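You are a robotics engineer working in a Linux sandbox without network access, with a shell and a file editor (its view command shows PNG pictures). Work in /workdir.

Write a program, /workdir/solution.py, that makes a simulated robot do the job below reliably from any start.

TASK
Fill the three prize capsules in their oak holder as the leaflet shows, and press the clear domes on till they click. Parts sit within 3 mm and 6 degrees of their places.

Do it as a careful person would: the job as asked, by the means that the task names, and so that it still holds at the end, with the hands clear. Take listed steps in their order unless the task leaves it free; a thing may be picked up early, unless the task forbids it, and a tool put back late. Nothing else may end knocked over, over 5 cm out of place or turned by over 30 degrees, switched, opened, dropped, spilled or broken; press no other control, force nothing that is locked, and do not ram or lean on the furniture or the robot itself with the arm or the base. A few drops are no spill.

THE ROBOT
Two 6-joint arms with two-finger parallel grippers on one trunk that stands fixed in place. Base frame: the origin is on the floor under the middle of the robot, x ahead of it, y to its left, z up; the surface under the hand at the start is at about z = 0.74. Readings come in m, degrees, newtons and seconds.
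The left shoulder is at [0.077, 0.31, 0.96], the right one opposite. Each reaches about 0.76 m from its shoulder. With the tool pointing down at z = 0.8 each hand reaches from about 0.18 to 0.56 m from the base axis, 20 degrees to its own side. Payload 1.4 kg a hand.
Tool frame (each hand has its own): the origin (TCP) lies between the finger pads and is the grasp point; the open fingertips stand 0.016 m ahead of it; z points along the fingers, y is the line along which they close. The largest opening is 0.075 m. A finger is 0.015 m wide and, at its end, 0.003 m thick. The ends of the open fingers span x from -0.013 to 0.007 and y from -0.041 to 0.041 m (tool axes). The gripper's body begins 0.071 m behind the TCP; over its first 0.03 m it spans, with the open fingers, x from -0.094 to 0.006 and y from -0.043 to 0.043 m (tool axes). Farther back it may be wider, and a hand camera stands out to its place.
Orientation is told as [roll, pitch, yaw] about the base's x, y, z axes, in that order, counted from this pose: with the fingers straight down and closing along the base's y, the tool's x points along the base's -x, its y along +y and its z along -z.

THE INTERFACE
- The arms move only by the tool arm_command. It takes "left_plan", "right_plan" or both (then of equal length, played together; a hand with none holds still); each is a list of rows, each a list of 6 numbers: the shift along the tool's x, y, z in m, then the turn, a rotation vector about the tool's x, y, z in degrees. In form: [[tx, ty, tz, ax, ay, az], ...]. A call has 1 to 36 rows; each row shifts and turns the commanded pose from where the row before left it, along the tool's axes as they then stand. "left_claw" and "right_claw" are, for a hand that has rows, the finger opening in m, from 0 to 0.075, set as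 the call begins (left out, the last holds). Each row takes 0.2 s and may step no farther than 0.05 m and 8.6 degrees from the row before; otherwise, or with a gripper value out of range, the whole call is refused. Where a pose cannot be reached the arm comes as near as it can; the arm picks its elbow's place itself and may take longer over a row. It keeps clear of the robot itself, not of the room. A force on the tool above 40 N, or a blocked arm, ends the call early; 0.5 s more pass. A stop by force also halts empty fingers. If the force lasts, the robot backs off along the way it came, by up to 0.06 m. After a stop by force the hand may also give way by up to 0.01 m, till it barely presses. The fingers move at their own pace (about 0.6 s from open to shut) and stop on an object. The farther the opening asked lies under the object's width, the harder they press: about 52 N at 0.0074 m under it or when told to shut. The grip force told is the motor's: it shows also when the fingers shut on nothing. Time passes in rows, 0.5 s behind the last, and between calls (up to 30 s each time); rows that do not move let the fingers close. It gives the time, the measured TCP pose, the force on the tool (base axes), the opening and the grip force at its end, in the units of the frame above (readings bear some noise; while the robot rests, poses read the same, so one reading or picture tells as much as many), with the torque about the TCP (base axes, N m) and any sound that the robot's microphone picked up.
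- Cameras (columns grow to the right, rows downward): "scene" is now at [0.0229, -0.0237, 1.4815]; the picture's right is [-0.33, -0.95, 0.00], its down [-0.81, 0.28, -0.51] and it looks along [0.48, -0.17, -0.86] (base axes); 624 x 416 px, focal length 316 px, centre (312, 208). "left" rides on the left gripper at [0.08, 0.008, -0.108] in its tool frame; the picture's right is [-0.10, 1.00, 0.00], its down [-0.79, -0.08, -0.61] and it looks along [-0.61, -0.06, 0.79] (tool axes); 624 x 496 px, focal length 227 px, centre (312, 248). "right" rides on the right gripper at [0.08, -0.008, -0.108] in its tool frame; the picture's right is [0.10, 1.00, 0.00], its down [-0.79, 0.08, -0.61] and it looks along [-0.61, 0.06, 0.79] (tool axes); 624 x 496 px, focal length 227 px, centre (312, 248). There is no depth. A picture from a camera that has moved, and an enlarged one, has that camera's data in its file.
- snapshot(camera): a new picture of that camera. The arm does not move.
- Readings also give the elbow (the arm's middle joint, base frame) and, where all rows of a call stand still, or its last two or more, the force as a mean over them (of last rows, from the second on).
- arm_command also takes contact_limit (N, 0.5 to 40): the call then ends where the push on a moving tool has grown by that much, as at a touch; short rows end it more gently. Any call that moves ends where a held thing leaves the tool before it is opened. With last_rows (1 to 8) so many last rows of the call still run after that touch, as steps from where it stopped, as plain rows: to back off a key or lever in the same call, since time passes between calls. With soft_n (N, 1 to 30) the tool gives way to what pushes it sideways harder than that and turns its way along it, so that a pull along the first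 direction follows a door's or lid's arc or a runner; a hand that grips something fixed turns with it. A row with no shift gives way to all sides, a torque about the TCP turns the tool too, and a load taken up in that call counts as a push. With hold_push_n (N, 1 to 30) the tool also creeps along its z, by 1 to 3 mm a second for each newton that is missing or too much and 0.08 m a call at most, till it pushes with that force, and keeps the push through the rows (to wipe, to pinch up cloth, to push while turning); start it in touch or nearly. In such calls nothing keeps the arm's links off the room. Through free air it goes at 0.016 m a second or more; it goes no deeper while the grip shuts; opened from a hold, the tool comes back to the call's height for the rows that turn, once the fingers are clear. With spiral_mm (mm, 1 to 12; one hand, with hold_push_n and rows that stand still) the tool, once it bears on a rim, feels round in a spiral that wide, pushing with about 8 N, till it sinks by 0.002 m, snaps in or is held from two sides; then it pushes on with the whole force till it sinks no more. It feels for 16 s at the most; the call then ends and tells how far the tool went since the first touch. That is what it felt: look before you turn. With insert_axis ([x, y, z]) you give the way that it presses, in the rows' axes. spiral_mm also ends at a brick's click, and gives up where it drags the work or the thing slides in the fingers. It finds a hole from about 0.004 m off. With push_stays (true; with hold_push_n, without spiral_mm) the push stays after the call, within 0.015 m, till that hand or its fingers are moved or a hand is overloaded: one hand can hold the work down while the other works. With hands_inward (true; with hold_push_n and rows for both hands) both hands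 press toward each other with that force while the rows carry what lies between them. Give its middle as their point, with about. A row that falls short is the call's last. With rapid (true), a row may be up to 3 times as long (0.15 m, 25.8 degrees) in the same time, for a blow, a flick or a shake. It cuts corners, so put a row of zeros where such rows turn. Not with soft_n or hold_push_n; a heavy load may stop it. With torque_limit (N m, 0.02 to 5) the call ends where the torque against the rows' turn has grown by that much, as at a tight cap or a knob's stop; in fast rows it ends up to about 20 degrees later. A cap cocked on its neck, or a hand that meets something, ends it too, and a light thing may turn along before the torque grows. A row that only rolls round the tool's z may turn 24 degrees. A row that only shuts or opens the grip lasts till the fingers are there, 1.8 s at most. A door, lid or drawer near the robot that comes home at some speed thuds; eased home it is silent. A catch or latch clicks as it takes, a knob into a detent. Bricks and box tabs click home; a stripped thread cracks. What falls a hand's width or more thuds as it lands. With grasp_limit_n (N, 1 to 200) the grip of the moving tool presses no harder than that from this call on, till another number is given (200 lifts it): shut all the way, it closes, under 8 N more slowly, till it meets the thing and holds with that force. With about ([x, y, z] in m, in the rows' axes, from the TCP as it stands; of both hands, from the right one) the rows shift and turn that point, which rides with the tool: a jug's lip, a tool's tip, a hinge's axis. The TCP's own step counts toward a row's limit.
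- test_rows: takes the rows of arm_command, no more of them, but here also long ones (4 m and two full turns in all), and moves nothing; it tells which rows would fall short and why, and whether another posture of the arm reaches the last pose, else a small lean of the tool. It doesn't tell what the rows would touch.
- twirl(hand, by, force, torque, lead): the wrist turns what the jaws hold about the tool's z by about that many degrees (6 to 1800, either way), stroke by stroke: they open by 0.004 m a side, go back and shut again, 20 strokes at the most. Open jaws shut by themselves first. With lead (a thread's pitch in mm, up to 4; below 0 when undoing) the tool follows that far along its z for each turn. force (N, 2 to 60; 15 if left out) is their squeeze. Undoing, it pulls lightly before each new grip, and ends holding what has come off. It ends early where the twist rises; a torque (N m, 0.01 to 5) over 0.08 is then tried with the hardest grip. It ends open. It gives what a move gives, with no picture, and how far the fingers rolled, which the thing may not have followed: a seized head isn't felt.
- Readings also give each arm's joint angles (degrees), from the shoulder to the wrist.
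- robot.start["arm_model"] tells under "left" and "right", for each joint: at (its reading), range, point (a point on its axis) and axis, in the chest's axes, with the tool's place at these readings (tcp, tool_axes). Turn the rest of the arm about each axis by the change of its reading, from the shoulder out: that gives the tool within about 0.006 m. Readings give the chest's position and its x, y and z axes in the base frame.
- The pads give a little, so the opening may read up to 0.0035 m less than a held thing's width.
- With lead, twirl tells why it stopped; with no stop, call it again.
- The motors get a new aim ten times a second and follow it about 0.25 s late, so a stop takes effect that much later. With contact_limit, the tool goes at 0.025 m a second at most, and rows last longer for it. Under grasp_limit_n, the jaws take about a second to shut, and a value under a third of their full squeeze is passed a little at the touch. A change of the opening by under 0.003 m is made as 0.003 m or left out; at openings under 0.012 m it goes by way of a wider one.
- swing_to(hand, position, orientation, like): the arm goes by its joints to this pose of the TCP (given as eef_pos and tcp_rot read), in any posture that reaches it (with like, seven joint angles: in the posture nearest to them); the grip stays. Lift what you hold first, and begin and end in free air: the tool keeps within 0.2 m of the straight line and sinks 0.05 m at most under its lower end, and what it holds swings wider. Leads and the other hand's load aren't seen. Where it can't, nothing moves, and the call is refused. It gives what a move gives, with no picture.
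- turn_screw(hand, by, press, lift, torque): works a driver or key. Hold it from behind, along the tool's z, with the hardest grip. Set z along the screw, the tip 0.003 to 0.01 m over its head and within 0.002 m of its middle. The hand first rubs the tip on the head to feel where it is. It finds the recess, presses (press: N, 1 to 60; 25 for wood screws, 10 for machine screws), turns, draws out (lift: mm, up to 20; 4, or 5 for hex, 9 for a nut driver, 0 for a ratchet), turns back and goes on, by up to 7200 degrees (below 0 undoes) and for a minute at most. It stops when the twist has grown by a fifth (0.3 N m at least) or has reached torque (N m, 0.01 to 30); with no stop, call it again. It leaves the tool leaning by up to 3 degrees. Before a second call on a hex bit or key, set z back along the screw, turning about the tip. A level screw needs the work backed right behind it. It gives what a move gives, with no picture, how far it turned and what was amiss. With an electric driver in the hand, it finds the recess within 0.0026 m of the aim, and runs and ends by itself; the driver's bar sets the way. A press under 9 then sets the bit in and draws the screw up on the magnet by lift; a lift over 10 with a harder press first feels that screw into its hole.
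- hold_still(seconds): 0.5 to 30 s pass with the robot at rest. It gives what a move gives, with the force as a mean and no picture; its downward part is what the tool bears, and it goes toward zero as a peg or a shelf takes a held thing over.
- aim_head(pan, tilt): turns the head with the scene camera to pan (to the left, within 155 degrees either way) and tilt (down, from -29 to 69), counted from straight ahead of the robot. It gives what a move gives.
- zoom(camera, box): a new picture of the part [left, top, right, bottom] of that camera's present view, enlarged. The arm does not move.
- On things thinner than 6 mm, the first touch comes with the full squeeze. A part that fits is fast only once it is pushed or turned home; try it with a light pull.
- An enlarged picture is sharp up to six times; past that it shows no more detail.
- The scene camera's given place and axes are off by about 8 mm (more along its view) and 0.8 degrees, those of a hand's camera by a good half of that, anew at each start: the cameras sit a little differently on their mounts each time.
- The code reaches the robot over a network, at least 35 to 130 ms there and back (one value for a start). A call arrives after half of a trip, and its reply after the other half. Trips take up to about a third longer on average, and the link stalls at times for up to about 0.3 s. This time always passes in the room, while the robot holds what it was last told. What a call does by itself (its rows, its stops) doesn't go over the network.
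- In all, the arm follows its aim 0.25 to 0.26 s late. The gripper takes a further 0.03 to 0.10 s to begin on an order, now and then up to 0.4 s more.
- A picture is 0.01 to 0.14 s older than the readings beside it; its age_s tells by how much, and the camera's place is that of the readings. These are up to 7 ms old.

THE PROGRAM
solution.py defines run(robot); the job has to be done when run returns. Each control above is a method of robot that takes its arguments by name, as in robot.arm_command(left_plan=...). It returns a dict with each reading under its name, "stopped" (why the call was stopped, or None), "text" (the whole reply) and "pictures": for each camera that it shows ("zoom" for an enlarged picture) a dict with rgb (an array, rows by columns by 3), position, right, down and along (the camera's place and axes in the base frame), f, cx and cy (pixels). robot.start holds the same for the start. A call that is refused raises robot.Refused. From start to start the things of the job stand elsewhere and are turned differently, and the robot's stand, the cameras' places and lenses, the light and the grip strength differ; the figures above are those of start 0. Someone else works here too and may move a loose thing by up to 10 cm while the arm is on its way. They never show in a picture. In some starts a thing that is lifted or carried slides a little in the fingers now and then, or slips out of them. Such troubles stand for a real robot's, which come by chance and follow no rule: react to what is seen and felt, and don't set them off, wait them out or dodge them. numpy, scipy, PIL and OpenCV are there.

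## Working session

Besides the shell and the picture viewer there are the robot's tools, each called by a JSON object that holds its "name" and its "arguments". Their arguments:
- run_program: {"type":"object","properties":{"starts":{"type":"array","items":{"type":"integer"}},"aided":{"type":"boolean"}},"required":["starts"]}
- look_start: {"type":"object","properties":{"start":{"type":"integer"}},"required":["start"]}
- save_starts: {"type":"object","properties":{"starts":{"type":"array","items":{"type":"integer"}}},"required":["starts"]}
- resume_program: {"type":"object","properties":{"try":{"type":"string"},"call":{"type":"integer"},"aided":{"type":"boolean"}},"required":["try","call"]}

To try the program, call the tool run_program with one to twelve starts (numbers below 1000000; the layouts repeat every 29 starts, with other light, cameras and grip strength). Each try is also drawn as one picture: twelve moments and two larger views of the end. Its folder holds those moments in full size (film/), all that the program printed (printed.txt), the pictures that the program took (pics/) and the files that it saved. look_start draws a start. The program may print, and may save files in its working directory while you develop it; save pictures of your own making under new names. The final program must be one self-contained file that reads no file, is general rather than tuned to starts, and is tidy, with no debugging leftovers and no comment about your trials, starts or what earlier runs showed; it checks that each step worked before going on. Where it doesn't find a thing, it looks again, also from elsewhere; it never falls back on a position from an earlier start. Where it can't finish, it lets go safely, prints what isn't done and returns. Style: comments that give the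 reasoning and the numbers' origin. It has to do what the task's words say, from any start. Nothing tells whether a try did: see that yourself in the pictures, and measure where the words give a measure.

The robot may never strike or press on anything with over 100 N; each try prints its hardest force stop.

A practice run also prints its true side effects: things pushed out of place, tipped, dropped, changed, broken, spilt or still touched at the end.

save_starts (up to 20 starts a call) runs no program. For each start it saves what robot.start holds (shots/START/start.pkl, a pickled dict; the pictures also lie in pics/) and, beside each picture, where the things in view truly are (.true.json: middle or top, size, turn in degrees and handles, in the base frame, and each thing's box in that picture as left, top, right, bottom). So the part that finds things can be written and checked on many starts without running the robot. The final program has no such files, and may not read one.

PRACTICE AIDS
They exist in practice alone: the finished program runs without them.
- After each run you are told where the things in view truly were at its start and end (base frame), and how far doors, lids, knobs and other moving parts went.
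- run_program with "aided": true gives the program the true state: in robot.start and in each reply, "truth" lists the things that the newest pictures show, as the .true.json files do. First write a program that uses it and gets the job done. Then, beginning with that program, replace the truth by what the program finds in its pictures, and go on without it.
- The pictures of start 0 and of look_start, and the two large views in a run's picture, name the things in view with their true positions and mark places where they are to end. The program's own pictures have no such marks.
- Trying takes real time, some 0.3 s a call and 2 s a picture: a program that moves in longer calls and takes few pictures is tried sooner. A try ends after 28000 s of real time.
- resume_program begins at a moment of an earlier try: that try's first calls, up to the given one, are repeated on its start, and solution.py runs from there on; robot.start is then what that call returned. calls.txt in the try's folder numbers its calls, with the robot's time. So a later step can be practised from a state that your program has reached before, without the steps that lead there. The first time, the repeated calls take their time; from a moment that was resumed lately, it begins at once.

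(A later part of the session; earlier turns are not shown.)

```bash
cd /workdir && cat src/c_vision.py
```

```text
# ---------------------------------------------------------------- pictures

def given_camera(picture):
    axes = np.c_[picture["right"], picture["down"], picture["along"]]
    return pose(picture["position"], Rotation.from_matrix(axes).as_matrix())


def enlarged(robot, name, camera, focal, centre, points):
    """A picture of that camera which just holds the points, enlarged six times at the most."""
    local = apply(inverse(camera), points)
    pixels = np.clip(centre + focal * local[:, :2] / np.maximum(local[:, 2:], 5 * MM), 0, 2 * centre)
    low, high = pixels.min(0), pixels.max(0)
    half = centre * np.clip(((high - low) / 2 / centre).max(), 1 / 6, 1)
    middle = np.clip((low + high) / 2, half, 2 * centre - half)
    box = [float(value) for value in (*(middle - half), *(middle + half))]
    return robot.zoom(camera=name, box=box)["pictures"]["zoom"]


def around(shape, where, margin):
    """Corners of a box that holds the thing with a margin."""
    low, high = shape.points.min(0) - margin, shape.points.max(0) + margin
    return apply(where, np.stack(np.meshgrid(*zip(low, high)), -1).reshape(-1, 3))


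def white_balance(picture):
    """Gains that make the table, which fills most of the picture, grey."""
    table = np.median(picture["rgb"].reshape(-1, 3), 0)
    return table.mean() / table


def obstructed(eye, points, solids, margin):
    """Which lines from the eye to the points cut one of these convex solids, grown by the margin."""
    hidden = np.zeros(len(points), bool)
    for faces in solids:
        at_eye = faces[:, :3] @ eye + faces[:, 3] - margin
        nearing = at_eye - (points @ faces[:, :3].T + faces[:, 3] - margin)
        share = at_eye / np.where(nearing == 0, 1e-12, nearing)
        enters = np.where(nearing >= 0, share, 0).max(1)
        leaves = np.where(nearing < 0, share, 1).min(1)
        hidden |= np.maximum(enters, 0) < np.minimum(leaves, 1)
    return hidden


class View:
    """A picture with the best known pose of its camera; gains take out its colour cast."""

    def __init__(self, picture, camera, gains=(1, 1, 1)):
        self.rgb = picture["rgb"].astype(np.float32) * np.float32(gains)
        self.focal, self.centre = picture["f"], np.array([picture["cx"], picture["cy"]])
        self.size = np.array(self.rgb.shape[1::-1])
        self.camera = camera
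        smooth = cv2.GaussianBlur(self.rgb, (0, 0), 0.8)
        self.tone = np.sqrt(smooth + 8)  # the root lets edges in shadow count as well
        red, green, blue = cv2.split(smooth)
        a, b = red - (green + blue) / 2, (green - blue) * 0.866
        self.hue = np.degrees(np.arctan2(b, a))  # glare adds white, which leaves the hue alone
        self.chroma = np.hypot(a, b) / (smooth.max(2) + 20)
        self.grains, self.colours = {}, {}
        self.blockers, self.faces = [], []

    def behind(self, blockers):
        """The same view, knowing that these convex pieces hide what lies behind them."""
        view = copy.copy(self)
        view.blockers = [piece for piece in blockers if self.overlaps(piece)]
        view.faces = [faces_of(piece) for piece in view.blockers]
        return view

    def seen_from(self, frame):
        """The same view, told in the axes of that frame."""
        view = copy.copy(self)
        view.camera = inverse(frame) @ self.camera
        return view.behind([apply(inverse(frame), piece) for piece in self.blockers])

    def overlaps(self, piece):
        pixels = self.project(piece)
        return np.all(pixels.max(0) > 0) and np.all(pixels.min(0) < self.size)

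    def hides(self, points):
        """Which points' lines of sight pass through a blocker, or within 0.8 mm of it."""
        return obstructed(self.camera[:3, 3], points, self.faces, 0.8 * MM)

    def local(self, points):
        return (np.asarray(points) - self.camera[:3, 3]) @ self.camera[:3, :3]

    def project(self, points):
        local = self.local(points)
        return self.centre + self.focal * local[..., :2] / np.maximum(local[..., 2:], 5 * MM)

    def rays(self, pixels):
        flat = (np.asarray(pixels, float) - self.centre) / self.focal
        return np.concatenate([flat, np.ones_like(flat[..., :1])], -1) @ self.camera[:3, :3].T

    def on_level(self, pixels, z):
        rays, eye = self.rays(pixels), self.camera[:3, 3]
        return eye + rays * (z - eye[2]) / rays[..., 2:]

    def scale(self, point):
        """Pixels per metre at that point."""
        return self.focal / self.local(point)[2]

    def shows(self, pixels, margin=2):
        return np.all((pixels > margin) & (pixels < self.size - margin), -1)

    def likeness(self, shape):
        """From 0 to 1 for each pixel: how well it has that thing's colour."""
        if shape.colour not in self.colours:
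            hue, hue_range, chroma = shape.colour
            off = np.abs((self.hue - hue + 180) % 360 - 180) / hue_range
            strong = np.clip(self.chroma / chroma * 1.5 - 1, 0, 1)
            self.colours[shape.colour] = np.clip(2.5 - 2 * off, 0, 1) * strong
        return self.colours[shape.colour]

    def grain(self, width):
        """The way that edges run, as cosine and sine of twice their angle; faint ones count too."""
        width = round(width)
        if width not in self.grains:
            grey = cv2.GaussianBlur(self.tone.mean(2), (0, 0), 0.35 * width)
            down, right = np.gradient(grey)
            field = np.dstack([right ** 2 - down ** 2, 2 * right * down])
            self.grains[width] = field / (right ** 2 + down ** 2 + (0.12 / width) ** 2)[..., None]
        return self.grains[width]

    def uncovered(self, pieces):
        """1 where none of these convex pieces covers the picture, else 0."""
        mask = np.ones(self.rgb.shape[:2], np.float32)
        for piece in pieces:
            cv2.fillConvexPoly(mask, np.int32(hull_of(self.project(piece))), 0)
        return mask


def sample(image, pixels):
    """Image values at an array (rows, columns, 2) of pixel places; a pixel's middle is at .5."""
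    return cv2.remap(image, (pixels - 0.5).astype(np.float32), None, cv2.INTER_LINEAR,
                     borderMode=cv2.BORDER_REPLICATE)


def hull_order(pixels):
    return cv2.convexHull(pixels.astype(np.float32), returnPoints=False)[:, 0]


def hull_of(pixels):
    return pixels[hull_order(pixels)]


def outward(polygon):
    along = np.roll(polygon, -1, 0) - polygon
    length = np.linalg.norm(along, axis=1) + 1e-9
    return np.c_[along[:, 1], -along[:, 0]] / length[:, None], length


def outside(polygon, pixels):
    """How far pixels lie outside a convex polygon (below 0 inside)."""
    normals = outward(polygon)[0]
    return (pixels @ normals.T - (polygon * normals).sum(1)).max(-1)


def placed(shape, where):
    return [apply(where, piece) for piece in shape.pieces]


def edges_of(view, shape, where, count):
    """Points on the edges that the thing shows: own place, normal in the picture, and the
    number of the edge (first the pieces' outlines, then the creases)."""
    pixels = [view.project(piece) for piece in placed(shape, where)]
    orders = [hull_order(p) for p in pixels]
    hulls = [p[order] for p, order in zip(pixels, orders)]
    loops = [piece[order] for piece, order in zip(shape.pieces, orders)] + list(shape.creases)
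    spacing = max(min(outward(hull_of(np.vstack(hulls)))[1].sum(), view.size.sum()) / count, 1.0)
    eye = apply(inverse(where), view.camera[:3, 3])
    points, normals, numbers = [], [], []
    for i, loop in enumerate(loops):
        normal, length = outward(view.project(apply(where, loop)))
        middle = view.project(apply(where, loop.mean(0)))
        normal *= np.sign(((view.project(apply(where, loop)) - middle) * normal).sum())
        ends = np.cumsum(length)
        run = np.arange(spacing / 2, ends[-1], max(spacing, ends[-1] / (4 * count)))
        side = np.searchsorted(ends, run)
        share = 1 - (ends[side] - run) / length[side]
        at = loop[side] + share[:, None] * (np.roll(loop, -1, 0)[side] - loop[side])
        seen = view.project(apply(where, at))
        beyond = np.array([outside(hull, seen) for hull in hulls])
        if i < len(hulls):
            keep = np.all(np.delete(beyond, i, 0) > 0.3, 0) | shape.clear
        else:  # where a crease runs along the outline, it counts once
            keep = (beyond.min(0) < -1.5) & ~obstructed(eye, at, shape.solids, -0.05 * MM)
        points.append(at[keep])
        normals.append(normal[side][keep])
        numbers.append(np.full(keep.sum(), i))
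    return np.vstack(points), np.vstack(normals), np.concatenate(numbers)


def visible_edges(view, shape, where, count=240):
    """The same for the edges that nothing else hides, with their share of all."""
    points, normals, numbers = edges_of(view, shape, where, count)
    world = apply(where, points)
    keep = view.shows(view.project(world)) & ~view.hides(world)
    return points[keep], normals[keep], numbers[keep], keep.sum() / max(len(keep), 1)


def slopes(image, pixels, normals, reach):
    """The image's slope along each normal: (offsets, slopes by point, offset and channel)."""
    step = 0.5 if reach < 6 else 1.0
    offsets = np.arange(-np.ceil(reach) - 2 * step, np.ceil(reach) + 2.1 * step, step)
    values = sample(image, pixels[:, None] + normals[:, None] * offsets[None, :, None])
    values = values.reshape(len(pixels), len(offsets), -1)
    return offsets[1:-1], (values[:, 2:] - values[:, :-2]) / (2 * step)


def peaks(offsets, strength, reach):
    """The nearest strong peak of each row, to a fraction of a pixel: (offset, strength)."""
    middle = strength[:, 1:-1]
    is_peak = (middle >= strength[:, :-2]) & (middle >= strength[:, 2:])
    merit = is_peak * np.sqrt(np.maximum(middle, 0)) * np.exp(-0.5 * (offsets[1:-1] / reach) ** 2)
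    rows, best = np.arange(len(strength)), merit.argmax(1) + 1
    before, top, after = (strength[rows, best + k] for k in (-1, 0, 1))
    fine = np.clip((before - after) / np.minimum(2 * (before - 2 * top + after), -1e-9), -0.5, 0.5)
    return offsets[best] + fine * (offsets[1] - offsets[0]), top * (merit.max(1) > 0)


# Where a thing was found. support is the share of its visible edges that the picture has too,
# visible the share of its edges in sight, information the inverse of the pose's covariance.
Fit = namedtuple("Fit", "where support visible information")


def fit(view, shape, guess, sigma, reach, start=None):
    """Move a thing's model till its edges lie on the picture's.

    guess and sigma are what is known beforehand; edges are sought up to reach (m) away.
    While the reach is long the outline is sought by its colour, so other edges don't lure it.
    """
    where = guess if start is None else start
    scale = view.scale(where[:3, 3])
    last = max(2.0, 0.5 * MM * scale)
    reach = max(reach * scale, last)
    reaches = np.r_[np.geomspace(reach, last, 2 + int(3 * np.log(reach / last))), last, last]
    for reach in reaches:
        points, normals, numbers, visible = visible_edges(view, shape, where)
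        if len(points) < 15:
            return Fit(where, 0.0, visible, np.zeros((6, 6)))
        pixels = view.project(apply(where, points))
        offsets, slope = slopes(view.tone, pixels, normals, reach)
        if shape.signs:  # white shows best in blue, even over the yellow of oak
            contrast = -1.7 * slope[..., 2] * np.take(shape.signs, numbers)[:, None]
        else:
            contrast = np.linalg.norm(slope, axis=2)
        if shape.colour and reach > 2 * last:
            outline = numbers < len(shape.pieces)
            contrast[outline] = -2 * slopes(view.likeness(shape), pixels, normals, reach)[1][outline, :, 0]
        offset, strength = peaks(offsets, contrast, reach)
        found = strength > 0.12
        targets = pixels + normals * offset[:, None]
        for _ in range(4):
            world = apply(where, points)
            local = view.local(world)
            miss = ((targets - view.project(world)) * normals).sum(1)
            pull = np.c_[normals, -(normals * local[:, :2]).sum(1) / local[:, 2]]
            pull = (pull * view.focal / local[:, 2:]) @ view.camera[:3, :3].T
            jacobian = np.c_[pull, np.cross(world - where[:3, 3], pull)]
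            # Neighbouring points err alike, so each is trusted only to half the reach.
            weight = found / (1 + (miss / (0.3 * reach)) ** 2) ** 2 / (0.5 * reach) ** 2
            information = jacobian.T @ (jacobian * weight[:, None])
            step = np.linalg.solve(information + np.diag(sigma ** -2.0),
                                   jacobian.T @ (weight * miss) + gap(where, guess) / sigma ** 2)
            where = nudged(where, step)
    # The outline and each crease count alike: long edges may lie on a shadow's, small holes won't.
    groups = np.maximum(numbers - len(shape.pieces) + 1, 0)
    weights = 1 / np.maximum(np.bincount(groups), 30)[groups]
    return Fit(where, np.average(found & (np.abs(miss) < 0.45 * last), weights=weights), visible, information)


def search(view, shape, guess, reach, step):
    """Try the thing at every point of a level grid round the guess; gives the best (score, pose).

    The score, up to 1, is for edges that run the right way and, where the thing has a colour,
    for that colour just inside its outline and not outside.
    """
    ticks = np.arange(-reach, reach + step / 2, step)
    shifts = np.stack(np.meshgrid(ticks, ticks, [0.0]), -1).reshape(-1, 3)
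    points, normals, numbers = edges_of(view, shape, guess, 48)
    pixels = view.project(apply(guess, points) + shifts[:, None])
    slack = max(1.5, step * view.scale(guess[:3, 3]))
    depth = view.local(guess[:3, 3])[2]
    in_front = [piece for piece in view.blockers if view.local(piece)[:, 2].min() < depth]
    known = view.shows(pixels) * sample(view.uncovered(in_front), pixels)
    doubled = np.c_[normals[:, 0] ** 2 - normals[:, 1] ** 2, 2 * normals[:, 0] * normals[:, 1]]
    merit = (sample(view.grain(slack), pixels) * doubled).sum(-1)
    if shape.colour:
        inner, outer = (sample(view.likeness(shape), pixels + k * slack * normals) for k in (-1.5, 1.5))
        merit = np.where(numbers < len(shape.pieces), 0.3 * merit + 0.7 * (inner - outer), merit)
    scores = (merit * known).sum(1) / np.maximum(known.sum(1), 0.4 * len(points) + 1)
    return scores.max(), shifted(guess, shifts[scores.argmax()])


def hunt(view, shape, guesses, sigma, reach, step, keep=4):
    """Search round each guess, fit the most promising finds, and give the best fit.

    A fit may stick on a neighbouring edge, so the best is begun again from all sides, mostly
    along what the picture fixes least, till that no longer helps.
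    """
    finds = sorted((search(view, shape, guess, reach, step) for guess in guesses), key=lambda f: -f[0])
    fits = [(fit(view, shape, where, sigma, 1.5 * step), where) for _, where in finds[:keep]]
    best, guess = max(fits, key=lambda pair: pair[0].support)
    draws = np.random.default_rng(0)
    for _ in range(4):
        firmness = best.information / np.trace(best.information[:3, :3] + 1e-9) / (0.6 * step) ** 2
        root = np.linalg.cholesky(np.linalg.inv(firmness + np.diag(sigma ** -2.0)))
        starts = [nudged(best.where, root @ draw * sign) for draw in draws.normal(size=(2, 6)) for sign in (1, -1)]
        other = max((fit(view, shape, guess, sigma, 2 * step, start) for start in starts), key=lambda f: f.support)
        if other.support < best.support + 0.02:
            break
        best = other
    return best


def variants(where, rises=(0,), yaws=(0,)):
    """The pose raised by each rise (mm) and turned by each yaw (degrees)."""
    return [nudged(where, np.r_[UP * rise * MM, UP * yaw * DEG]) for rise in rises for yaw in yaws]


def loop_signs(view, charm, poses):
    """For each of these poses of a charm, what its loop's place says for it (below 0: against).

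    The loop is a shiny ring of 2 mm radius: fine, strong detail just outside the outline.
    A place that is out of sight counts neither way.
    """
    scale = view.scale(poses[0][:3, 3])
    grey = cv2.GaussianBlur(view.tone.mean(2), (0, 0), 0.1 * MM * scale)
    detail = np.abs(grey - cv2.medianBlur(np.uint8(grey * 15), 2 * int(MM * scale) + 1) / np.float32(15))
    margin = 2 * int(0.5 * MM * scale + 1) + 1
    disc = charm.loop + np.vstack([ring(radius * MM, 0) for radius in (1, 1.5, 2, 2.5)])
    signs = []
    for where in poses:
        free = cv2.erode(view.uncovered(placed(charm, where)), np.ones((margin, margin)))
        points = apply(where, disc)
        pixels = view.project(points)[None]
        signs.append(np.mean((sample(detail, pixels)[0] - 0.15) * sample(free, pixels)[0] * ~view.hides(points)))
    return np.array(signs)


def charm_in(view, charm, cup, yaws):
    """The pose of the charm on the floor of this cup (a Thing), at one of these yaws (degrees).

    In there its sides are too dark for edges, so its lit top is matched as an area, in the
    picture redrawn as if seen from straight above. The loop decides between like ways round.
    """
    cell, half, reach = 0.15 * MM, 130, 40  # the last two in cells
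    ticks = np.arange(-half, half + 1) * cell
    plane = np.dstack([*np.meshgrid(ticks, ticks), np.full((len(ticks),) * 2, CUP_FLOOR + 11.2 * MM)])
    pixels = view.project(apply(cup.where, plane))
    at_rim = view.on_level(pixels, cup.where[2, 3] + CUP_HEIGHT) - cup.where[:3, 3]
    in_sight = np.hypot(at_rim[..., 0], at_rim[..., 1]) < CUP_MOUTH - 1 * MM
    own, other = (np.cos((shape.colour[0] - np.array([0, 120, 240])) * DEG) for shape in (charm, cup.shape))
    tint = sample(view.rgb, pixels) @ (own - other)  # above 0 for the charm's colour, below for the cup's
    share = np.clip((tint / max(np.percentile(tint[in_sight], 90), 1) - 0.1) / 0.8, 0, 1) * in_sight
    votes, scores, poses = np.float32(2 * share - in_sight), [], []
    for yaw in np.multiply(yaws, DEG):
        face = np.zeros((2 * (half - reach) + 1,) * 2, np.uint8)
        for sector in charm.face:
            corners = sector @ turn(UP * yaw)[:2, :2].T / cell + half - reach
            cv2.fillConvexPoly(face, np.int32(hull_of(corners) * 16), 1, shift=4)
        match = cv2.matchTemplate(votes, cv2.GaussianBlur(np.float32(face), (0, 0), 2), cv2.TM_CCORR)
        _, score, _, place = cv2.minMaxLoc(match)
        scores.append(score / max(share.sum(), 1))
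        poses.append(cup.where @ upright([*(np.array(place) - reach) * cell, CUP_FLOOR], yaw))
    scores = np.array(scores)
    best = np.flatnonzero(scores >= maximum_filter1d(scores, 61, mode="wrap"))
    ways = [(scores[k], way) for k in best for way in ways_round(charm, poses[k])]
    signs = loop_signs(view.behind(rim_pieces(cup.where)), charm, [way for _, way in ways])
    return ways[np.argmax([score for score, _ in ways] + 0.5 * signs)][1]


def ways_round(charm, where):
    """The poses in which a charm has the same outline as in this one."""
    return variants(where, yaws=np.arange(charm.folds) * 360 / charm.folds)
```

```bash
cd /workdir && cat src/d_arm.py
```

```text
# ---------------------------------------------------------------- arms

JOINTS = [0, 1, 3, 4, 5, 6]  # the third of the seven readings belongs to no joint


class Chain:
    """An arm's kinematics as robot.start gives them; works on many poses at once."""

    def __init__(self, model, chest):
        self.zero, self.limits = np.radians(model["at"])[JOINTS], np.radians(model["range"])[JOINTS]
        self.points = np.array(model["point"])[JOINTS] + chest
        self.axes = np.array(model["axis"])[JOINTS]
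        self.axes /= np.linalg.norm(self.axes, axis=1)[:, None]
        axes = Rotation.from_matrix(np.transpose(model["tool_axes"])).as_matrix()
        self.tool = pose(np.array(model["tcp"]) + chest, axes)
        self.twists = np.zeros((6, 4, 4))
        for twist, axis, point in zip(self.twists, self.axes, self.points):
            twist[:3, :3], twist[:3, 3] = np.cross(np.eye(3), axis), np.cross(point, axis)

    def forward(self, joints):
        """Tool poses (n, 4, 4) and their Jacobians (n, 6, 6)."""
        frames = np.tile(np.eye(4), (len(joints), 1, 1))
        axes, points = np.zeros((2, len(joints), 6, 3))
        for j, twist in enumerate(self.twists):
            axes[:, j] = frames[:, :3, :3] @ self.axes[j]
            points[:, j] = frames[:, :3, :3] @ self.points[j] + frames[:, :3, 3]
            angle = (joints[:, j] - self.zero[j])[:, None, None]
            frames = frames @ (np.eye(4) + np.sin(angle) * twist + (1 - np.cos(angle)) * (twist @ twist))
        tools = frames @ self.tool
        levers = np.cross(axes, tools[:, None, :3, 3] - points)
        return tools, np.concatenate([levers, axes], 2).transpose(0, 2, 1)

    def solve(self, targets, joints=None):
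        """Joint angles for the poses, elbow up, and which poses they do reach."""
        if joints is None:
            azimuth = self.azimuth(targets)
            joints = np.tile(np.radians([0, 30, 90, 40, 90, 0]), (len(targets), 1))
            joints[:, 0], joints[:, 5] = -azimuth, wrap(heading_of(targets) - azimuth)
        for _ in range(25):
            tools, jacobians = self.forward(joints)
            turns = turn_of(targets[:, :3, :3] @ tools[:, :3, :3].transpose(0, 2, 1))
            miss = np.c_[targets[:, :3, 3] - tools[:, :3, 3], turns]
            if np.abs(miss).max() < 1e-5:
                break
            across = jacobians.transpose(0, 2, 1)
            step = np.linalg.solve(across @ jacobians + 2e-5 * np.eye(6), across @ miss[..., None])[..., 0]
            joints = joints + step / np.maximum(1, np.abs(step).max(1, keepdims=True) / 0.4)
        return joints, np.abs(miss).max(1) < 0.3 * MM

    def azimuth(self, poses):
        return np.arctan2(poses[..., 1, 3] - self.points[0, 1], poses[..., 0, 3] - self.points[0, 0])


def heading_of(tools):
    """Where the hand faces: 0 when it closes along y with its camera on the robot's side."""
    return np.arctan2(-tools[..., 0, 1], tools[..., 1, 1])


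def hand_axes(heading, lean):
    """The tool's axes with the fingertips leaning forward, away from the camera's side."""
    return turn(UP * heading) @ turn([0, -lean, 0]) @ POINTING_DOWN


class Arm:
    """One arm with its camera. All poses that go in and out are true ones, as far as known.

    errors holds what the readings miss: the base's pose (6), each joint's offset (6), each
    joint's give under the hand's weight (6) and the camera's pose on the hand (6).
    """

    # What the task leads one to expect of these errors.
    EXPECTED = np.r_[spread(12, 6, 0.5, 1.5), np.full(6, 2 * DEG), np.full(6, 2 * DEG),
                     spread(5, 5, 0.5, 0.5)]
    # N m per radian: a joint's torque over its lag behind the command, as the readings give them.
    STIFFNESS = np.array([80, 80, 80, 10, 10, 10])

    def __init__(self, robot, side):
        self.robot, self.side = robot, side
        self.chain = Chain(robot.start["arm_model"][side], np.array(robot.start["chest position"]))
        picture = robot.start["pictures"][side]
        self.lens = picture["f"], np.array([picture["cx"], picture["cy"]])
        self.mount = inverse(tool_pose(robot.start, side)) @ given_camera(picture)
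        self.errors, self.sightings, self.gains = np.zeros(24), [], np.ones(3)
        self.parked, self.shut, self.clicks = False, False, 0
        self.note(robot.start)

    def note(self, reply):
        self.reply = reply
        self.clicks += any(line.startswith("heard") and ("snap" in line or "click" in line)
                           for line in reply.get("text", "").splitlines())
        self.reading, self.width = tool_pose(reply, self.side), reply[self.side + "_grip_width"]
        coarse = np.radians(reply[self.side + "_joint angles"])[None, JOINTS]
        self.joints = self.chain.solve(self.reading[None], coarse)[0][0]  # the pose has more digits
        return reply

    # ---- the error model

    def bent(self, joints, errors):
        """What is to be added to the joints' readings; a Jacobian's z row is the weight's lever."""
        return errors[6:12] + errors[12:18] * self.chain.forward(joints)[1][:, 2]

    def base(self, errors):
        foot = pose(self.chain.points[0])
        return nudged(foot, errors[:6]) @ inverse(foot)

    def tools_at(self, joints, errors):
        return self.base(errors) @ self.chain.forward(joints + self.bent(joints, errors))[0]

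    def joints_for(self, tools):
        """The readings at which the tool truly has these poses, and which can be had."""
        true, reached = self.chain.solve(inverse(self.base(self.errors)) @ tools)
        return true - self.bent(true - self.bent(true, self.errors), self.errors), reached

    def ease(self, tools):
        """For each pose, how far the joints stay from their stops (below 0: out of reach)."""
        joints, reached = self.joints_for(tools)
        room = np.minimum(joints - self.chain.limits[:, 0], self.chain.limits[:, 1] - joints)
        room[:, 2] -= 14 * DEG  # an arm that is all but straight can't be steered along its length
        return np.where(reached, room.min(1), -1.0)

    @property
    def tool(self):
        return self.tools_at(self.joints[None], self.errors)[0]

    @property
    def holding(self):
        return self.shut and self.width > 8 * MM

    @property
    def eye(self):
        """The camera's pose on the hand."""
        return nudged(self.mount, self.errors[18:])

    @property
    def camera(self):
        return self.tool @ self.eye

    def learn(self, view, found, true_place, on_hand=False):
        """Refit the errors, now that a thing of known place (on_hand: in tool axes) was seen."""
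        # Backlash, which the model leaves out, is some 0.7 mm and 0.15 degrees at the holder.
        slack = spread(0.1, 0.1, 0.3, 0.3) if on_hand else spread(0.7, 0.7, 0.15, 0.15)
        doubt = np.linalg.inv(found.information + 1e-3 * np.eye(6)) + np.diag(slack ** 2)
        weights = np.linalg.inv(np.linalg.cholesky(doubt))
        self.sightings.append((self.joints, inverse(view.camera) @ found.where, true_place, weights, on_hand))
        joints, seen, places, weights, on_hand = map(np.array, zip(*self.sightings))

        def misses(scaled):
            errors = scaled * self.EXPECTED
            tools = np.where(on_hand[:, None, None], np.eye(4), self.tools_at(joints, errors))
            poses = tools @ nudged(self.mount, errors[18:]) @ seen
            turns = turn_of(poses[:, :3, :3] @ places[:, :3, :3].transpose(0, 2, 1))
            miss = np.c_[poses[:, :3, 3] - places[:, :3, 3], turns]
            return np.r_[(weights @ miss[..., None]).ravel(), scaled]

        best = least_squares(misses, self.errors / self.EXPECTED, loss="soft_l1", f_scale=3, xtol=1e-4)
        self.errors = best.x * self.EXPECTED

    # ---- pictures

    def rest(self):
        """Wait till the arm is still: a picture is older than the readings beside it."""
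        for _ in range(5):
            before = self.reading
            self.note(self.robot.hold_still(seconds=0.5))
            if np.all(np.abs(gap(before, self.reading)) < spread(0.5, 0.5, 0.2, 0.2)):
                break

    def picture(self, points, still=False):
        """A picture, enlarged to just hold these points; that also exposes it for them."""
        if not still:
            self.rest()
        return enlarged(self.robot, self.side, self.camera, *self.lens, points)

    def look(self, points, blockers=(), still=False):
        return self.view(self.picture(points, still), blockers)

    def view(self, picture, blockers=()):
        hand = [apply(self.tool, piece) for piece in hand_pieces(self.width)]
        return View(picture, self.camera, self.gains).behind(hand + list(blockers))

    # ---- moves

    def send(self, poses, rest=2, claw=None, **options):
        """Command the steps between these poses (as read). The arm creeps on for 0.5 s, hence rest."""
        steps = [inverse(before) @ after for before, after in zip(poses, poses[1:])]
        rows = [[*map(float, step[:3, 3]), *map(float, np.degrees(turn_of(step[:3, :3])))] for step in steps]
        rows += [[0] * 6] * rest
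        if claw is not None:
            options[self.side + "_claw"], self.shut = float(min(claw, 0.075)), claw == 0
        self.parked = False
        for first in range(0, len(rows), 36):
            reply = self.note(self.robot.arm_command(**{self.side + "_plan": rows[first:first + 36]}, **options))
            if reply["stopped"]:
                raise Trouble("the %s arm was stopped: %s" % (self.side, reply["stopped"]))

    def open(self, width):
        self.send([], rest=4, claw=width)

    def close(self, force):
        self.send([], rest=7, claw=0, grasp_limit_n=force)  # under a limit the jaws take a second

    def route(self, start, end, pace):
        """Joint angles, a set for each row, that go gently from start to end by pace a row at most."""
        tools = self.chain.forward(np.linspace(start, end, 11))[0]
        steps = np.array([gap(before, after) for before, after in zip(tools, tools[1:])])
        rows = max(np.linalg.norm(steps[:, :3], axis=1).max() / pace, np.linalg.norm(steps[:, 3:], axis=1).max() / (7 * DEG))
        share = np.linspace(0, 1, int(1.5 * 10 * rows) + 2)[:, None]
        return start + (end - start) * share ** 2 * (3 - 2 * share)

    def reach(self, tools):
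        joints, reached = self.joints_for(np.array(tools))
        if not reached.all():
            raise Trouble("the %s arm doesn't reach" % self.side)
        return joints

    def sweep(self, tool, pace=35 * MM, **options):
        """To the pose by the joints' shortest way, which keeps them all in range."""
        self.send(list(self.chain.forward(self.route(self.joints, self.reach([tool])[0], pace))[0]), **options)

    def line(self, tool, pace=15 * MM, **options):
        """Straight to the pose, by pace a row at most."""
        way = gap(self.reading, self.chain.forward(self.reach([tool]))[0][0])
        count = int(max(np.linalg.norm(way[:3]) / pace, np.linalg.norm(way[3:]) / (5 * DEG))) + 1
        self.send([nudged(self.reading, way * k / count) for k in range(count + 1)], **options)

    def settle(self, tool, across=1 * MM, height=1.5 * MM):
        """Bring the tool to within so much of the pose; gives False if something is in its way.

        Friction leaves it short of its aim, so what is left is commanded again. Turning back in
        height takes 7 mm of command; twice as much without effect means a touch, of some 4 N.
        """
        lag = np.zeros(3)
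        for k in range(20):
            before = self.tool
            miss = gap(before, tool)
            if np.hypot(*miss[:2]) < across * (1 + k / 20) and abs(miss[2]) < height * (1 + k / 20):
                break
            miss[2] *= abs(miss[2]) > height / 2
            self.line(nudged(before, 0.85 * miss), pace=4 * MM)
            lag += 0.85 * miss[:3] - gap(before, self.tool)[:3]
            if np.linalg.norm(lag) > 15 * MM:
                self.line(shifted(self.tool, -0.7 * lag))
                return False
        return True

    def nod(self, rise):
        """Raise the tool with the shoulder alone.

        Along a straight line the elbow breaks loose first and drags the tool sideways.
        """
        lever = self.chain.forward(self.joints[None])[1][0, 2, 1]
        end = self.joints + np.eye(6)[1] * rise / lever
        self.send(list(self.chain.forward(self.route(self.joints, end, 8 * MM))[0]))

    def rub(self, way):
        """From just above a thing, press on it with some 2 N, slide it that way and leave it."""
        self.nod(-7 * MM)
        end = self.tool[:3, 3] + way
        for _ in range(12):
            miss = (end - self.tool[:3, 3]) * [1, 1, 0]
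            if np.linalg.norm(miss) < 0.4 * MM:
                break
            self.line(shifted(self.tool, 0.85 * miss), pace=2 * MM)
        self.nod(16 * MM)
        self.line(shifted(self.tool, UP * HOVER))

    def press(self, point, forces):
        """Push straight down on a point of the held thing with each force in turn, till it clicks.

        The joints are springs. A command straight down would push outward too, with half the
        force, so each joint is wound up by just the torque that the straight push asks of it.
        """
        start, wound, clicks = self.joints, np.zeros(6), self.clicks
        lever = point - self.tool[:3, 3]
        for force in forces:
            read, true = self.chain.forward(np.array([self.joints, self.joints + self.bent(self.joints[None], self.errors)[0]]))[1]
            felt = -np.r_[self.reply[self.side + "_mean force"], self.reply[self.side + "_wrist_torque"]]
            wanted = np.r_[-UP * force, np.cross(lever, -UP * force)]
            more = 0.85 * (true.T @ wanted - read.T @ felt) / self.STIFFNESS
            self.send(list(self.chain.forward(self.route(start + wound, start + wound + more, 6 * MM))[0]), rest=3)
            wound += more
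            if self.clicks > clicks:
                break
        self.send(list(self.chain.forward(self.route(start + wound, start, 15 * MM))[0]))

    # ---- calibration

    def viewpoints(self, holder, count):
        """Poses as unlike as may be, from which the whole holder shows above the fingertips."""
        draws = np.random.default_rng(0).uniform([-0.12, -0.1, 0.12, -50 * DEG, 0],
                                                 [0.05, 0.1, 0.2, 50 * DEG, 35 * DEG], (1500, 5))
        tools = np.array([pose(holder[:3, 3] + draw[:3], hand_axes(self.chain.azimuth(holder) + draw[3], draw[4]))
                          for draw in draws])
        local = np.array([apply(inverse(tool @ self.mount) @ holder, HOLDER.points) for tool in tools])
        slant = local[..., :2] / local[..., 2:]  # tangents; the picture ends at 1.37 and 1.09
        tools = tools[np.all((slant > [-1.25, -0.95]) & (slant < [1.25, -0.15]), (1, 2))]
        tools = tools[self.ease(tools) > 12 * DEG]
        joints = self.joints_for(tools)[0] * [2, 2, 1, 1, 1, 0.6]  # the inner joints move the hand most
        chosen = [np.linalg.norm(joints - joints.mean(0), axis=1).argmin()]
        while len(chosen) < count:
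            chosen.append(np.linalg.norm(joints[:, None] - joints[chosen], axis=2).min(1).argmax())
        return tools[chosen]

    def see_fingers(self):
        """Learn how the camera sits on the hand; gives whether the fingertips were made out."""
        tips = Shape("fingertips", [finger(side, self.width)[0] for side in (1, -1)])
        roots = np.array([[x, y, z] for x in (10, -60) for y in (-70, 70) for z in (-7, -30)]) * MM
        view = View(self.picture(around(tips, self.tool, 8 * MM)), self.mount).behind([roots])
        found = hunt(view, tips, variants(np.eye(4), range(-12, 13, 3)), spread(6, 6, 0.5, 0.5), 12 * MM, 1 * MM)
        if found.support > 0.75:
            self.learn(view, found, np.eye(4), on_hand=True)
        return found.support > 0.75

    def calibrate(self, room):
        fingers, views, holder = False, 0, room.holder
        things = [piece for thing in room.things for piece in placed(*thing)]
        for tool in self.viewpoints(holder, 12):
            if self.ease(tool[None])[0] < 5 * DEG:  # what was learnt meanwhile may have put it out of reach
                continue
            self.sweep(tool, claw=0.075)
            fingers = fingers or self.see_fingers()
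            # At first the holder may be 6 degrees and some centimetres from where it is expected.
            doubt, step = (10 * MM, 2 * MM) if views else (40 * MM, 4 * MM)
            picture = self.picture(around(HOLDER, holder, doubt))
            guesses = variants(holder, (-5, 0, 5)) if views else variants(holder, range(-32, 33, 8), range(-6, 7, 3))
            view = self.view(picture, things if views else ())
            found = hunt(view, HOLDER, guesses, spread(30, 30, 6, 6), doubt, step, keep=10)
            if found.support > 0.75:
                if not views:
                    self.gains = white_balance(picture)
                self.learn(view, found, holder)
                views += 1
            if fingers and views >= 5:
                return
        raise Trouble("the %s hand's camera doesn't make out the holder or its fingers" % self.side)

    def park(self):
        """Straight up, then to the robot's side, out of the head camera's way and the other arm's."""
        if not self.parked:
            above = np.array(variants(self.tool, range(20, int((TABLE + 0.15 - self.tool[2, 3]) / MM), 20)))
            if len(above) and self.ease(above)[0] > 0:
                self.line(above[self.ease(above) > 0][-1], pace=25 * MM, rest=0)
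            self.sweep(pose([0.22, 0.52 if self.side == "left" else -0.52, 1.0], POINTING_DOWN))
            self.parked = True
```

```bash
cd /workdir && cat src/e_table.py src/f_plan.py
```

```text
# ---------------------------------------------------------------- the table

Thing = namedtuple("Thing", "shape where")


def over_holder(holder, where, margin=0):
    return np.linalg.norm(np.maximum(np.abs((inverse(holder) @ where)[:2, 3]) - HOLDER_HALF, 0)) <= margin


def seats(holder):
    """The poses of the three cups in their holes, from left to right."""
    return [holder @ pose([0, k * HOLE_PITCH, SEAT]) for k in (1, 0, -1)]


def resting(view, pixel, shape, holder):
    """Where a thing may stand whose middle shows at this pixel: in a hole, else on or off the holder."""
    foot = {level: upright(view.on_level(pixel, TABLE + level + shape.height / 2) - UP * shape.height / 2)
            for level in (0, SEAT, HOLDER_HEIGHT)}
    if any(apart(seat, foot[SEAT]) < 12 * MM for seat in seats(holder)):
        return foot[SEAT]
    return foot[HOLDER_HEIGHT if over_holder(holder, foot[HOLDER_HEIGHT]) else 0]


def showing(shape, where):
    """The model that fits a thing at that height: a cup in a hole doesn't show its foot."""
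    in_hole = abs(where[2, 3] - TABLE - SEAT) < HOLE_DEPTH / 2
    return shape.seated if in_hole and shape in CUPS.values() else shape


def coloured_finds(view, shape, holder):
    """The places where a patch of this thing's colour and size has its outline too: (score, pose)."""
    mask = cv2.morphologyEx(np.uint8(view.likeness(shape) > 0.5), cv2.MORPH_CLOSE, np.ones((3, 3)))
    _, _, stats, middles = cv2.connectedComponentsWithStats(mask)
    yaws = np.arange(0, 360 / shape.folds, 18) if shape in CHARMS.values() else (0,)
    finds = []
    for area, middle in zip(stats[1:, cv2.CC_STAT_AREA], middles[1:] + 0.5):
        place = resting(view, middle, shape, holder)
        if 0.12 < area / (np.pi * (shape.radius * view.scale(place[:3, 3])) ** 2) < 2:
            seen = view if place[2, 3] < TABLE + MM else view.behind([])
            finds.append(max((search(seen, showing(shape, place), guess, 8 * MM, 1 * MM)
                              for guess in variants(place, yaws=yaws)), key=lambda find: find[0]))
    return finds


def round_finds(view):
    """The places on the table where grey edges run like a dome's: (score, pose)."""
    block = 30 * MM  # within so much, the outline's perspective hardly changes
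    blocks = np.array([[x, y, TABLE] for x in np.arange(0.18, 0.8, 2 * block) for y in np.arange(-0.6, 0.61, 2 * block)])
    finds = [search(view, DOME, upright(middle), block, 2 * MM) for middle in blocks[view.shows(view.project(blocks), -20)]]
    finds = [search(view, DOME, where, 3 * MM, 1 * MM) for score, where in finds if score > 0.3]
    kept = []
    for score, where in sorted(finds, key=lambda find: -find[0]):
        grey = np.median(sample(view.chroma, view.project(apply(where, DOME.pieces[1]))[None])) < 0.2
        if grey and all(apart(where, other) > 1.5 * DOME.radius for _, other in kept):
            kept.append((score, where))
    return kept


def bare_table(view):
    """Mask of the table top: the largest smooth grey area, with the shadows that lie on it."""
    grey = cv2.GaussianBlur(view.tone.mean(2), (0, 0), 0.7)
    plain = view.chroma < 0.2
    smooth = plain & (np.hypot(*np.gradient(grey)) < 0.22)
    _, labels, stats, _ = cv2.connectedComponentsWithStats(np.uint8(smooth), connectivity=4)
    table = labels == 1 + stats[1:, cv2.CC_STAT_AREA].argmax()
    usual = cv2.blur(grey * table, (61, 61)) / (cv2.blur(np.float32(table), (61, 61)) + 1e-3)
    shadows = plain & (grey < usual)
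    return cv2.morphologyEx(np.uint8(table | shadows), cv2.MORPH_CLOSE, np.ones((7, 7)))


def things_in(view, holder, known, doubted):
    """The known things and those that show besides: cups, charms, domes on the table, the tube.

    doubted are things that a closer look has shown not to be there.
    """
    ground = np.float32(np.maximum(bare_table(view), 1 - view.uncovered(placed(HOLDER, holder))))
    things = list(known)

    def credit(shape, score, where):
        """The leaflets show the same things; the real ones have the table all round them."""
        surround = view.project(apply(where, ring(shape.radius + 12 * MM, shape.height / 2)))
        share = sample(ground, surround[None]).mean()
        taken = things + [thing for thing in doubted if thing.shape is shape]
        free = all(apart(where, other) > max(shape.radius, taker.radius) for taker, other in taken)
        sunk = where[2, 3] < TABLE + MM and over_holder(holder, where, shape.radius / 2)
        return score * min(1, share / 0.8) * (free and not sunk)

    hidden = view.behind(view.blockers + placed(HOLDER, holder))
    for shape in (*CUPS.values(), *CHARMS.values()):
        if all(thing.shape is not shape for thing in things):
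            finds = [(credit(shape, *find), find[1]) for find in coloured_finds(hidden, shape, holder)]
            score, where = max(finds, key=lambda find: find[0], default=(0, None))
            if score > 0.3:
                things.append(Thing(shape, where))
    hidden = view.behind(hidden.blockers + [piece for thing in things for piece in placed(*thing)])
    for score, where in round_finds(hidden):
        # A collar 76 mm up shows where a dome's middle would.
        foot = view.on_level(view.project(where[:3, 3] + UP * 12 * MM), TABLE + 76 * MM) - UP * 76 * MM
        tube_score, tube = search(hidden, TUBE, upright(foot), 8 * MM, 1 * MM)
        if tube_score > max(0.6, score - 0.1) and not over_holder(holder, tube, 3 * TUBE.radius):
            things.append(Thing(TUBE, tube))
        elif credit(DOME, score, where) > 0.5:
            things.append(Thing(DOME, where))
    return things


class Room:
    """What stands on the table: the holder, the known things and a height map of all the rest."""

    CELL, CORNER, CELLS = 4 * MM, np.array([0.0, -0.8]), (225, 400)
    LEVELS = np.array([3, 8, 15, 25, 40, 60, 80, 110, 150, 200]) * MM

    def __init__(self, view, holder, things):
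        self.holder, self.things = holder, things
        known = placed(HOLDER, holder) + [piece for thing in things for piece in placed(*thing)]
        clutter = (1 - bare_table(view)) * cv2.erode(view.uncovered(known), np.ones((7, 7)))
        clutter = cv2.morphologyEx(clutter, cv2.MORPH_OPEN, np.ones((5, 5)))
        # One picture gives no heights, but nothing floats: a column can only be filled as far up
        # as it is all clutter in the picture.
        cells = self.CORNER + self.CELL * np.stack(np.indices(self.CELLS), -1)
        filled, self.distances = np.ones(self.CELLS, bool), []
        for level in self.LEVELS[:-1]:
            pixels = view.project(np.dstack([cells, np.full(self.CELLS, TABLE + level)]))
            filled &= (sample(clutter, pixels) > 0.5) & (view.shows(pixels) | bool(self.distances))
            self.distances.append(np.minimum(cv2.distanceTransform(np.uint8(~filled), cv2.DIST_L2, 5), 1e3) * self.CELL)

    def having(self, things):
        room = copy.copy(self)
        room.things = things
        return room

    def without(self, where):
        """The room less what stands right at that place."""
        return self.having([thing for thing in self.things if apart(thing.where, where) > 10 * MM])

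    def pieces(self):
        return placed(HOLDER, self.holder) + [piece for thing in self.things for piece in placed(*thing)]

    def clearance(self, points):
        """How far each point is from the nearest thing (below 0: inside one)."""
        def distance(beside, above):
            return np.hypot(np.maximum(beside, 0), np.maximum(above, 0)) + np.minimum(np.maximum(beside, above), 0)

        height = points[..., 2] - TABLE
        beyond = np.abs(apply(inverse(self.holder), points)[..., :2]) - HOLDER_HALF
        nearest = distance(distance(beyond[..., 0], beyond[..., 1]), height - HOLDER_HEIGHT)
        for shape, where in self.things:
            beside = np.linalg.norm(points[..., :2] - where[:2, 3], axis=-1) - shape.radius
            nearest = np.minimum(nearest, distance(beside, points[..., 2] - where[2, 3] - shape.height))
        cell = np.clip(np.int32((points[..., :2] - self.CORNER) / self.CELL + 0.5), 0, np.array(self.CELLS) - 1)
        for beside, top in zip(self.distances, self.LEVELS[1:]):
            nearest = np.minimum(nearest, distance(beside[cell[..., 0], cell[..., 1]], height - top))
        return nearest


class Head:
    """The head camera. The holder, level on the table, fixes its pose and so the world's frame."""

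    def __init__(self, robot):
        self.robot, self.holder = robot, None

    def aim(self, pan, tilt):
        """Turn the head and find the holder from there; gives whether it was found."""
        self.robot.aim_head(pan=pan, tilt=tilt)
        self.robot.hold_still(seconds=0.5)
        wide = self.robot.snapshot(camera="scene")["pictures"]["scene"]
        self.camera, self.lens = given_camera(wide), (wide["f"], np.array([wide["cx"], wide["cy"]]))
        view = View(wide, self.camera)
        guesses = [guess for y in (-0.15, 0.15)
                   for guess in variants(upright([0.46, y, TABLE]), yaws=range(-40, 41, 4))]
        rough = max((search(view, HOLDER, guess, 0.15, 5 * MM) for guess in guesses), key=lambda f: f[0])[1]
        picture = self.picture(around(HOLDER, rough, 50 * MM))
        self.gains = white_balance(picture)
        found = hunt(View(picture, self.camera), HOLDER, variants(rough, (-16, -8, 0, 8, 16), (-2, 0, 2)),
                     spread(20, 12, 0.8, 3), 12 * MM, 2 * MM)
        if found.support < 0.6:
            return False
        if self.holder is None:
            self.holder = upright([*found.where[:2, 3], TABLE], yaw_of(found.where))
        self.camera = self.holder @ inverse(found.where) @ self.camera
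        return True

    def picture(self, points):
        return enlarged(self.robot, "scene", self.camera, *self.lens, points)

    def look(self, points):
        return View(self.picture(points), self.camera, self.gains)

    def panorama(self, near, far):
        """The table from x = near to far, put together from two enlarged pictures."""
        ends = apply(inverse(self.camera), [[near, 0, TABLE], [far, 0, TABLE]])
        top, bottom = np.sort(ends[:, 1] / ends[:, 2])  # as tangents, like the width
        width = 1.49 * (bottom - top)  # a picture is half again as wide as it is high
        halves = [[[start, top, 1], [start + width, bottom, 1]] for start in (0.01 - width, -0.01)]
        pictures = [self.picture(apply(self.camera, corners)) for corners in halves]
        return View(stitched(pictures), self.camera, white_balance(pictures[0]))


def stitched(pictures):
    """Pictures of one camera, from left to right, as one; each is exposed like its neighbour."""
    first = pictures[0]
    focal, (rows, columns) = first["f"], first["rgb"].shape[:2]
    whole = np.zeros((rows, int(first["cx"] - pictures[-1]["cx"] * focal / pictures[-1]["f"]) + columns - 1, 3), np.float32)
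    for picture in pictures:
        scale = focal / picture["f"]
        shift = np.array([first["cx"], first["cy"]]) - scale * np.array([picture["cx"], picture["cy"]]) + (scale - 1) / 2
        tile = cv2.warpAffine(np.float32(picture["rgb"]), np.c_[scale * np.eye(2), shift], whole.shape[1::-1],
                              flags=cv2.INTER_CUBIC, borderMode=cv2.BORDER_REPLICATE)
        left = max(int(shift[0]) + 2, 0) * (picture is not first)
        if left:
            tile *= np.median(whole[:, left:left + 4], (0, 1)) / np.median(tile[:, left:left + 4], (0, 1))
        whole[:, left:] = tile[:, left:]
    return dict(first, rgb=np.maximum(whole, 0))


# ---------------------------------------------------------------- grasps

# tip: height of the fingertips over the part's foot; touch: of the middle of the gripped wall.
# A cup is gripped by its band, with the tips 4 mm above the holder when it is in its hole.
# The forces hold these parts of a few grams firmly and squash them by about a millimetre.
Grip = namedtuple("Grip", "tip touch spare force")
GRIPS = {DOME: Grip(3 * MM, 8 * MM, 14 * MM, 25),
         **{cup: Grip(13 * MM, 18 * MM, 14 * MM, 25) for cup in CUPS.values()},
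         **{charm: Grip(3 * MM, 7 * MM, 14 * MM, 14) for charm in CHARMS.values()}}
LEANS = np.arange(8, 45, 4) * DEG  # a lean lengthens the reach; past 45 the camera meets the table
HOVER = 35 * MM  # this far above its grasp, the hand clears the part and sees it well


def grasp(shape, lean):
    """The tool's pose in the axes of a part that it grips at heading 0.

    The fingers are wedges of 42 degrees; the part's axis goes through the wedge's middle.
    """
    axes, grip = hand_axes(0, lean), GRIPS[shape]
    near, far = np.array([[6, 0, 16.5], [-5, 0, 16.5]]) * MM @ axes.T  # the tip's two corners
    z = grip.tip - min(near[2], far[2])
    front = far[0] + (grip.touch - z - far[2]) * np.tan(42 * DEG - lean)
    back = near[0] - (grip.touch - z - near[2]) * np.tan(lean)
    return pose([-(front + back) / 2, 0, z], axes)


def width_across(shape, headings):
    """How wide the part is between fingers at these headings (in its own axes)."""
    return np.ptp(shape.points[:, :2] @ np.array([-np.sin(headings), np.cos(headings)]), axis=0)


def hold_at(shape, heading, lean):
    """The tool's pose in the axes of a part that it grips at this heading, midway between its sides."""
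    facing = upright([0, 0, 0], heading)
    across = shape.points @ facing[:3, 1]
    return facing @ shifted(grasp(shape, lean), [0, (across.min() + across.max()) / 2, 0])


def hand_points(opening):
    """Points all over the hand, in tool axes, and how much room each needs besides."""
    fingers = [(1 - share) * piece[:4] + share * piece[4:] for side in (1, -1)
               for piece in finger(side, opening)[:3] for share in (0, 0.5)]
    fingers = np.vstack(fingers + [(cut[:2] + cut[2:]) / 2 for cut in fingers])
    body = np.array([[x, y, z] for x in (-94, -45, 6) for y in (-45, 0, 45) for z in (-65, -100)]) * MM
    camera = np.array([[45, 0, -113], [85, 8, -113], [85, -8, -113]]) * MM
    return np.vstack([fingers, body, camera]), np.repeat([0, 6 * MM, 28 * MM], [len(fingers), len(body), len(camera)])


def hand_clearance(room, tools, opening, load=np.zeros((0, 3))):
    """For each pose, how near the hand and its load (points in tool axes) come to anything."""
    points, needs = hand_points(opening)
    points = np.vstack([points, load]) @ tools[:, :3, :3].transpose(0, 2, 1) + tools[:, None, :3, 3]
    return (room.clearance(points) - np.r_[needs, np.zeros(len(load))]).min(1)


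def awkwardness(arm, room, tools, opening):
    """A cost for each of these poses of the hand, which also has to get there from 6 cm above.

    A cost of 1 is what 12 degrees to a joint's stop, or 3 mm to the next thing, is worth.
    """
    ease = arm.ease(np.vstack([tools, tools + pose(UP * 0.06) - np.eye(4)])).reshape(2, -1).min(0)
    clearance = hand_clearance(room, tools, opening) / MM
    cost = (12 * DEG / ease) ** 2 + 9 / np.maximum(clearance, 0.7) ** 2 + 10 * np.maximum(0.7 - clearance, 0)
    # The arm is calibrated round a lean of 20 degrees and a straight wrist.
    lean, twist = np.arccos(-tools[:, 2, 2].clip(-1, 1)), wrap(heading_of(tools) - arm.chain.azimuth(tools))
    cost += ((lean - 20 * DEG) / (16 * DEG)) ** 2 + (twist / (80 * DEG)) ** 2
    return np.where(ease > 2 * DEG, cost, np.inf)


def holding_costs(arm, room, shape, where, headings, opening):
    """The cost of each lean (rows) and heading (columns) of the hand with the part at this place."""
    tools = np.array([where @ hold_at(shape, heading - yaw_of(where), lean) for lean in LEANS for heading in headings])
    return awkwardness(arm, room.without(where), tools, opening).reshape(len(LEANS), len(headings))


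def easiest_pose(arms, room, point, offset, leans, opening):
    """The arm and tool pose that most easily bring the offset (in tool axes) onto the point."""
    axes = [hand_axes(heading * DEG, lean * DEG) for heading in range(-180, 180, 10) for lean in leans]
    tools = np.array([pose(point - rotation @ offset, rotation) for rotation in axes])
    costs = np.array([awkwardness(arm, room, tools, opening) + arm.parked for arm in arms])
    if costs.min() > 40:
        raise Trouble("no hand gets to the cup")
    side, best = np.unravel_index(costs.argmin(), costs.shape)
    return arms[side], tools[best]


# One way to take a part and put it down: hold is the tool's pose in the part's axes, goal the
# part's pose where it is put.
Plan = namedtuple("Plan", "cost arm hold opening goal")


def plan_with(arm, room, thing, goal):
    """The least awkward way for this arm to take the thing to the goal; the lean stays the same."""
    shape, where = thing
    fan = np.arange(-110, 111, 10) * DEG
    taking, putting = arm.chain.azimuth(where) + fan, arm.chain.azimuth(goal) + fan
    extra = 0
    if shape in CHARMS.values():
        # Flat pads turn a charm till it lies with its narrow way between them.
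        ways = np.arange(0, 360, 2) * DEG
        widths = width_across(shape, ways)
        steady = ways[(widths <= np.roll(widths, 1)) & (widths < np.roll(widths, -1))]
        taking = yaw_of(where) + steady
        # What is left of the turn has to be made up by turning the cup.
        extra = np.abs(wrap(putting - steady[:, None] - yaw_of(goal))) / (40 * DEG)
        extra = extra + (width_across(shape, steady)[:, None] - widths.min()) / (3 * MM)
    widths = width_across(shape, taking - yaw_of(where))
    opening = widths.max() + GRIPS[shape].spare
    costs = (holding_costs(arm, room, shape, where, taking, opening)[:, :, None] + extra
             + holding_costs(arm, room, shape, goal, putting, opening - 4 * MM)[:, None, :])
    lean, take, put = np.unravel_index(costs.argmin(), costs.shape)
    heading = taking[take] - yaw_of(where)
    return Plan(costs.min(), arm, hold_at(shape, heading, LEANS[lean]),
                widths[take] + GRIPS[shape].spare, upright(goal[:3, 3], putting[put] - heading))


def best_plan(arms, room, thing, goal):
    return min((plan_with(arm, room, thing, goal) for arm in arms), key=lambda plan: plan.cost)


def turning_plan(arms, room, thing, angle):
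    """The least awkward way to turn a cup where it stands, and by how much of the angle."""
    angle = np.clip(angle, -75 * DEG, 75 * DEG)
    opening, plans = 2 * thing.shape.radius + GRIPS[thing.shape].spare - 4 * MM, []
    for arm in arms:
        fan = arm.chain.azimuth(thing.where) + np.arange(-80, 81, 10) * DEG - angle / 2
        costs = np.max([holding_costs(arm, room, *thing, fan + angle * share, opening) for share in (0, 0.5, 1)], 0)
        lean, first = np.unravel_index(costs.argmin(), costs.shape)
        hold = hold_at(thing.shape, fan[first] - yaw_of(thing.where), LEANS[lean])
        plans.append(Plan(costs.min(), arm, hold, opening, thing.where))
    plan = min(plans, key=lambda plan: plan.cost)
    return (plan, angle) if plan.cost < 6 or abs(angle) < 20 * DEG else turning_plan(arms, room, thing, 0.6 * angle)


def free_spot(arms, room):
    """A place on the table with room all round, which these arms reach well."""
    spots = np.array([[x, y, TABLE] for x in np.arange(0.26, 0.46, 0.01) for y in np.arange(-0.4, 0.41, 0.01)])
    bases = np.array([arm.chain.points[0, :2] for arm in arms])
    stretch = np.abs(np.linalg.norm(spots[:, None, :2] - bases, axis=2) - 0.42).max(1)
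    return upright(spots[(np.minimum(room.clearance(spots), 0.07) - 0.3 * stretch).argmax()], yaw_of(room.holder))


def travel(arm, room, tool, opening, load=np.zeros((0, 3))):
    """Up as far as need be, across, and down to the pose.

    On the move the arm is up to a centimetre off its path; twice that is kept clear.
    """
    here = arm.tool
    for level in np.arange(min(here[2, 3], tool[2, 3]), TABLE + 0.25, 0.01):
        ends = [shifted(end, UP * max(level - end[2, 3], 0)) for end in (here, tool)]
        way = arm.tools_at(np.linspace(*arm.joints_for(np.array(ends))[0], 25), arm.errors)
        needed = np.minimum(np.minimum(*(np.linalg.norm(way[:, :2, 3] - end[:2, 3], axis=1) for end in ends)) / 3, 20 * MM)
        if np.all(hand_clearance(room, way, opening, load) > needed) and way[:, 2, 3].min() > level - 15 * MM:
            break
    if ends[0][2, 3] > here[2, 3] + 2 * MM:
        arm.line(ends[0], rest=0)
    arm.sweep(ends[1], **({"pace": 25 * MM} if len(load) else {"claw": opening}))
    if ends[1][2, 3] > tool[2, 3] + 2 * MM:
        arm.line(tool)
```

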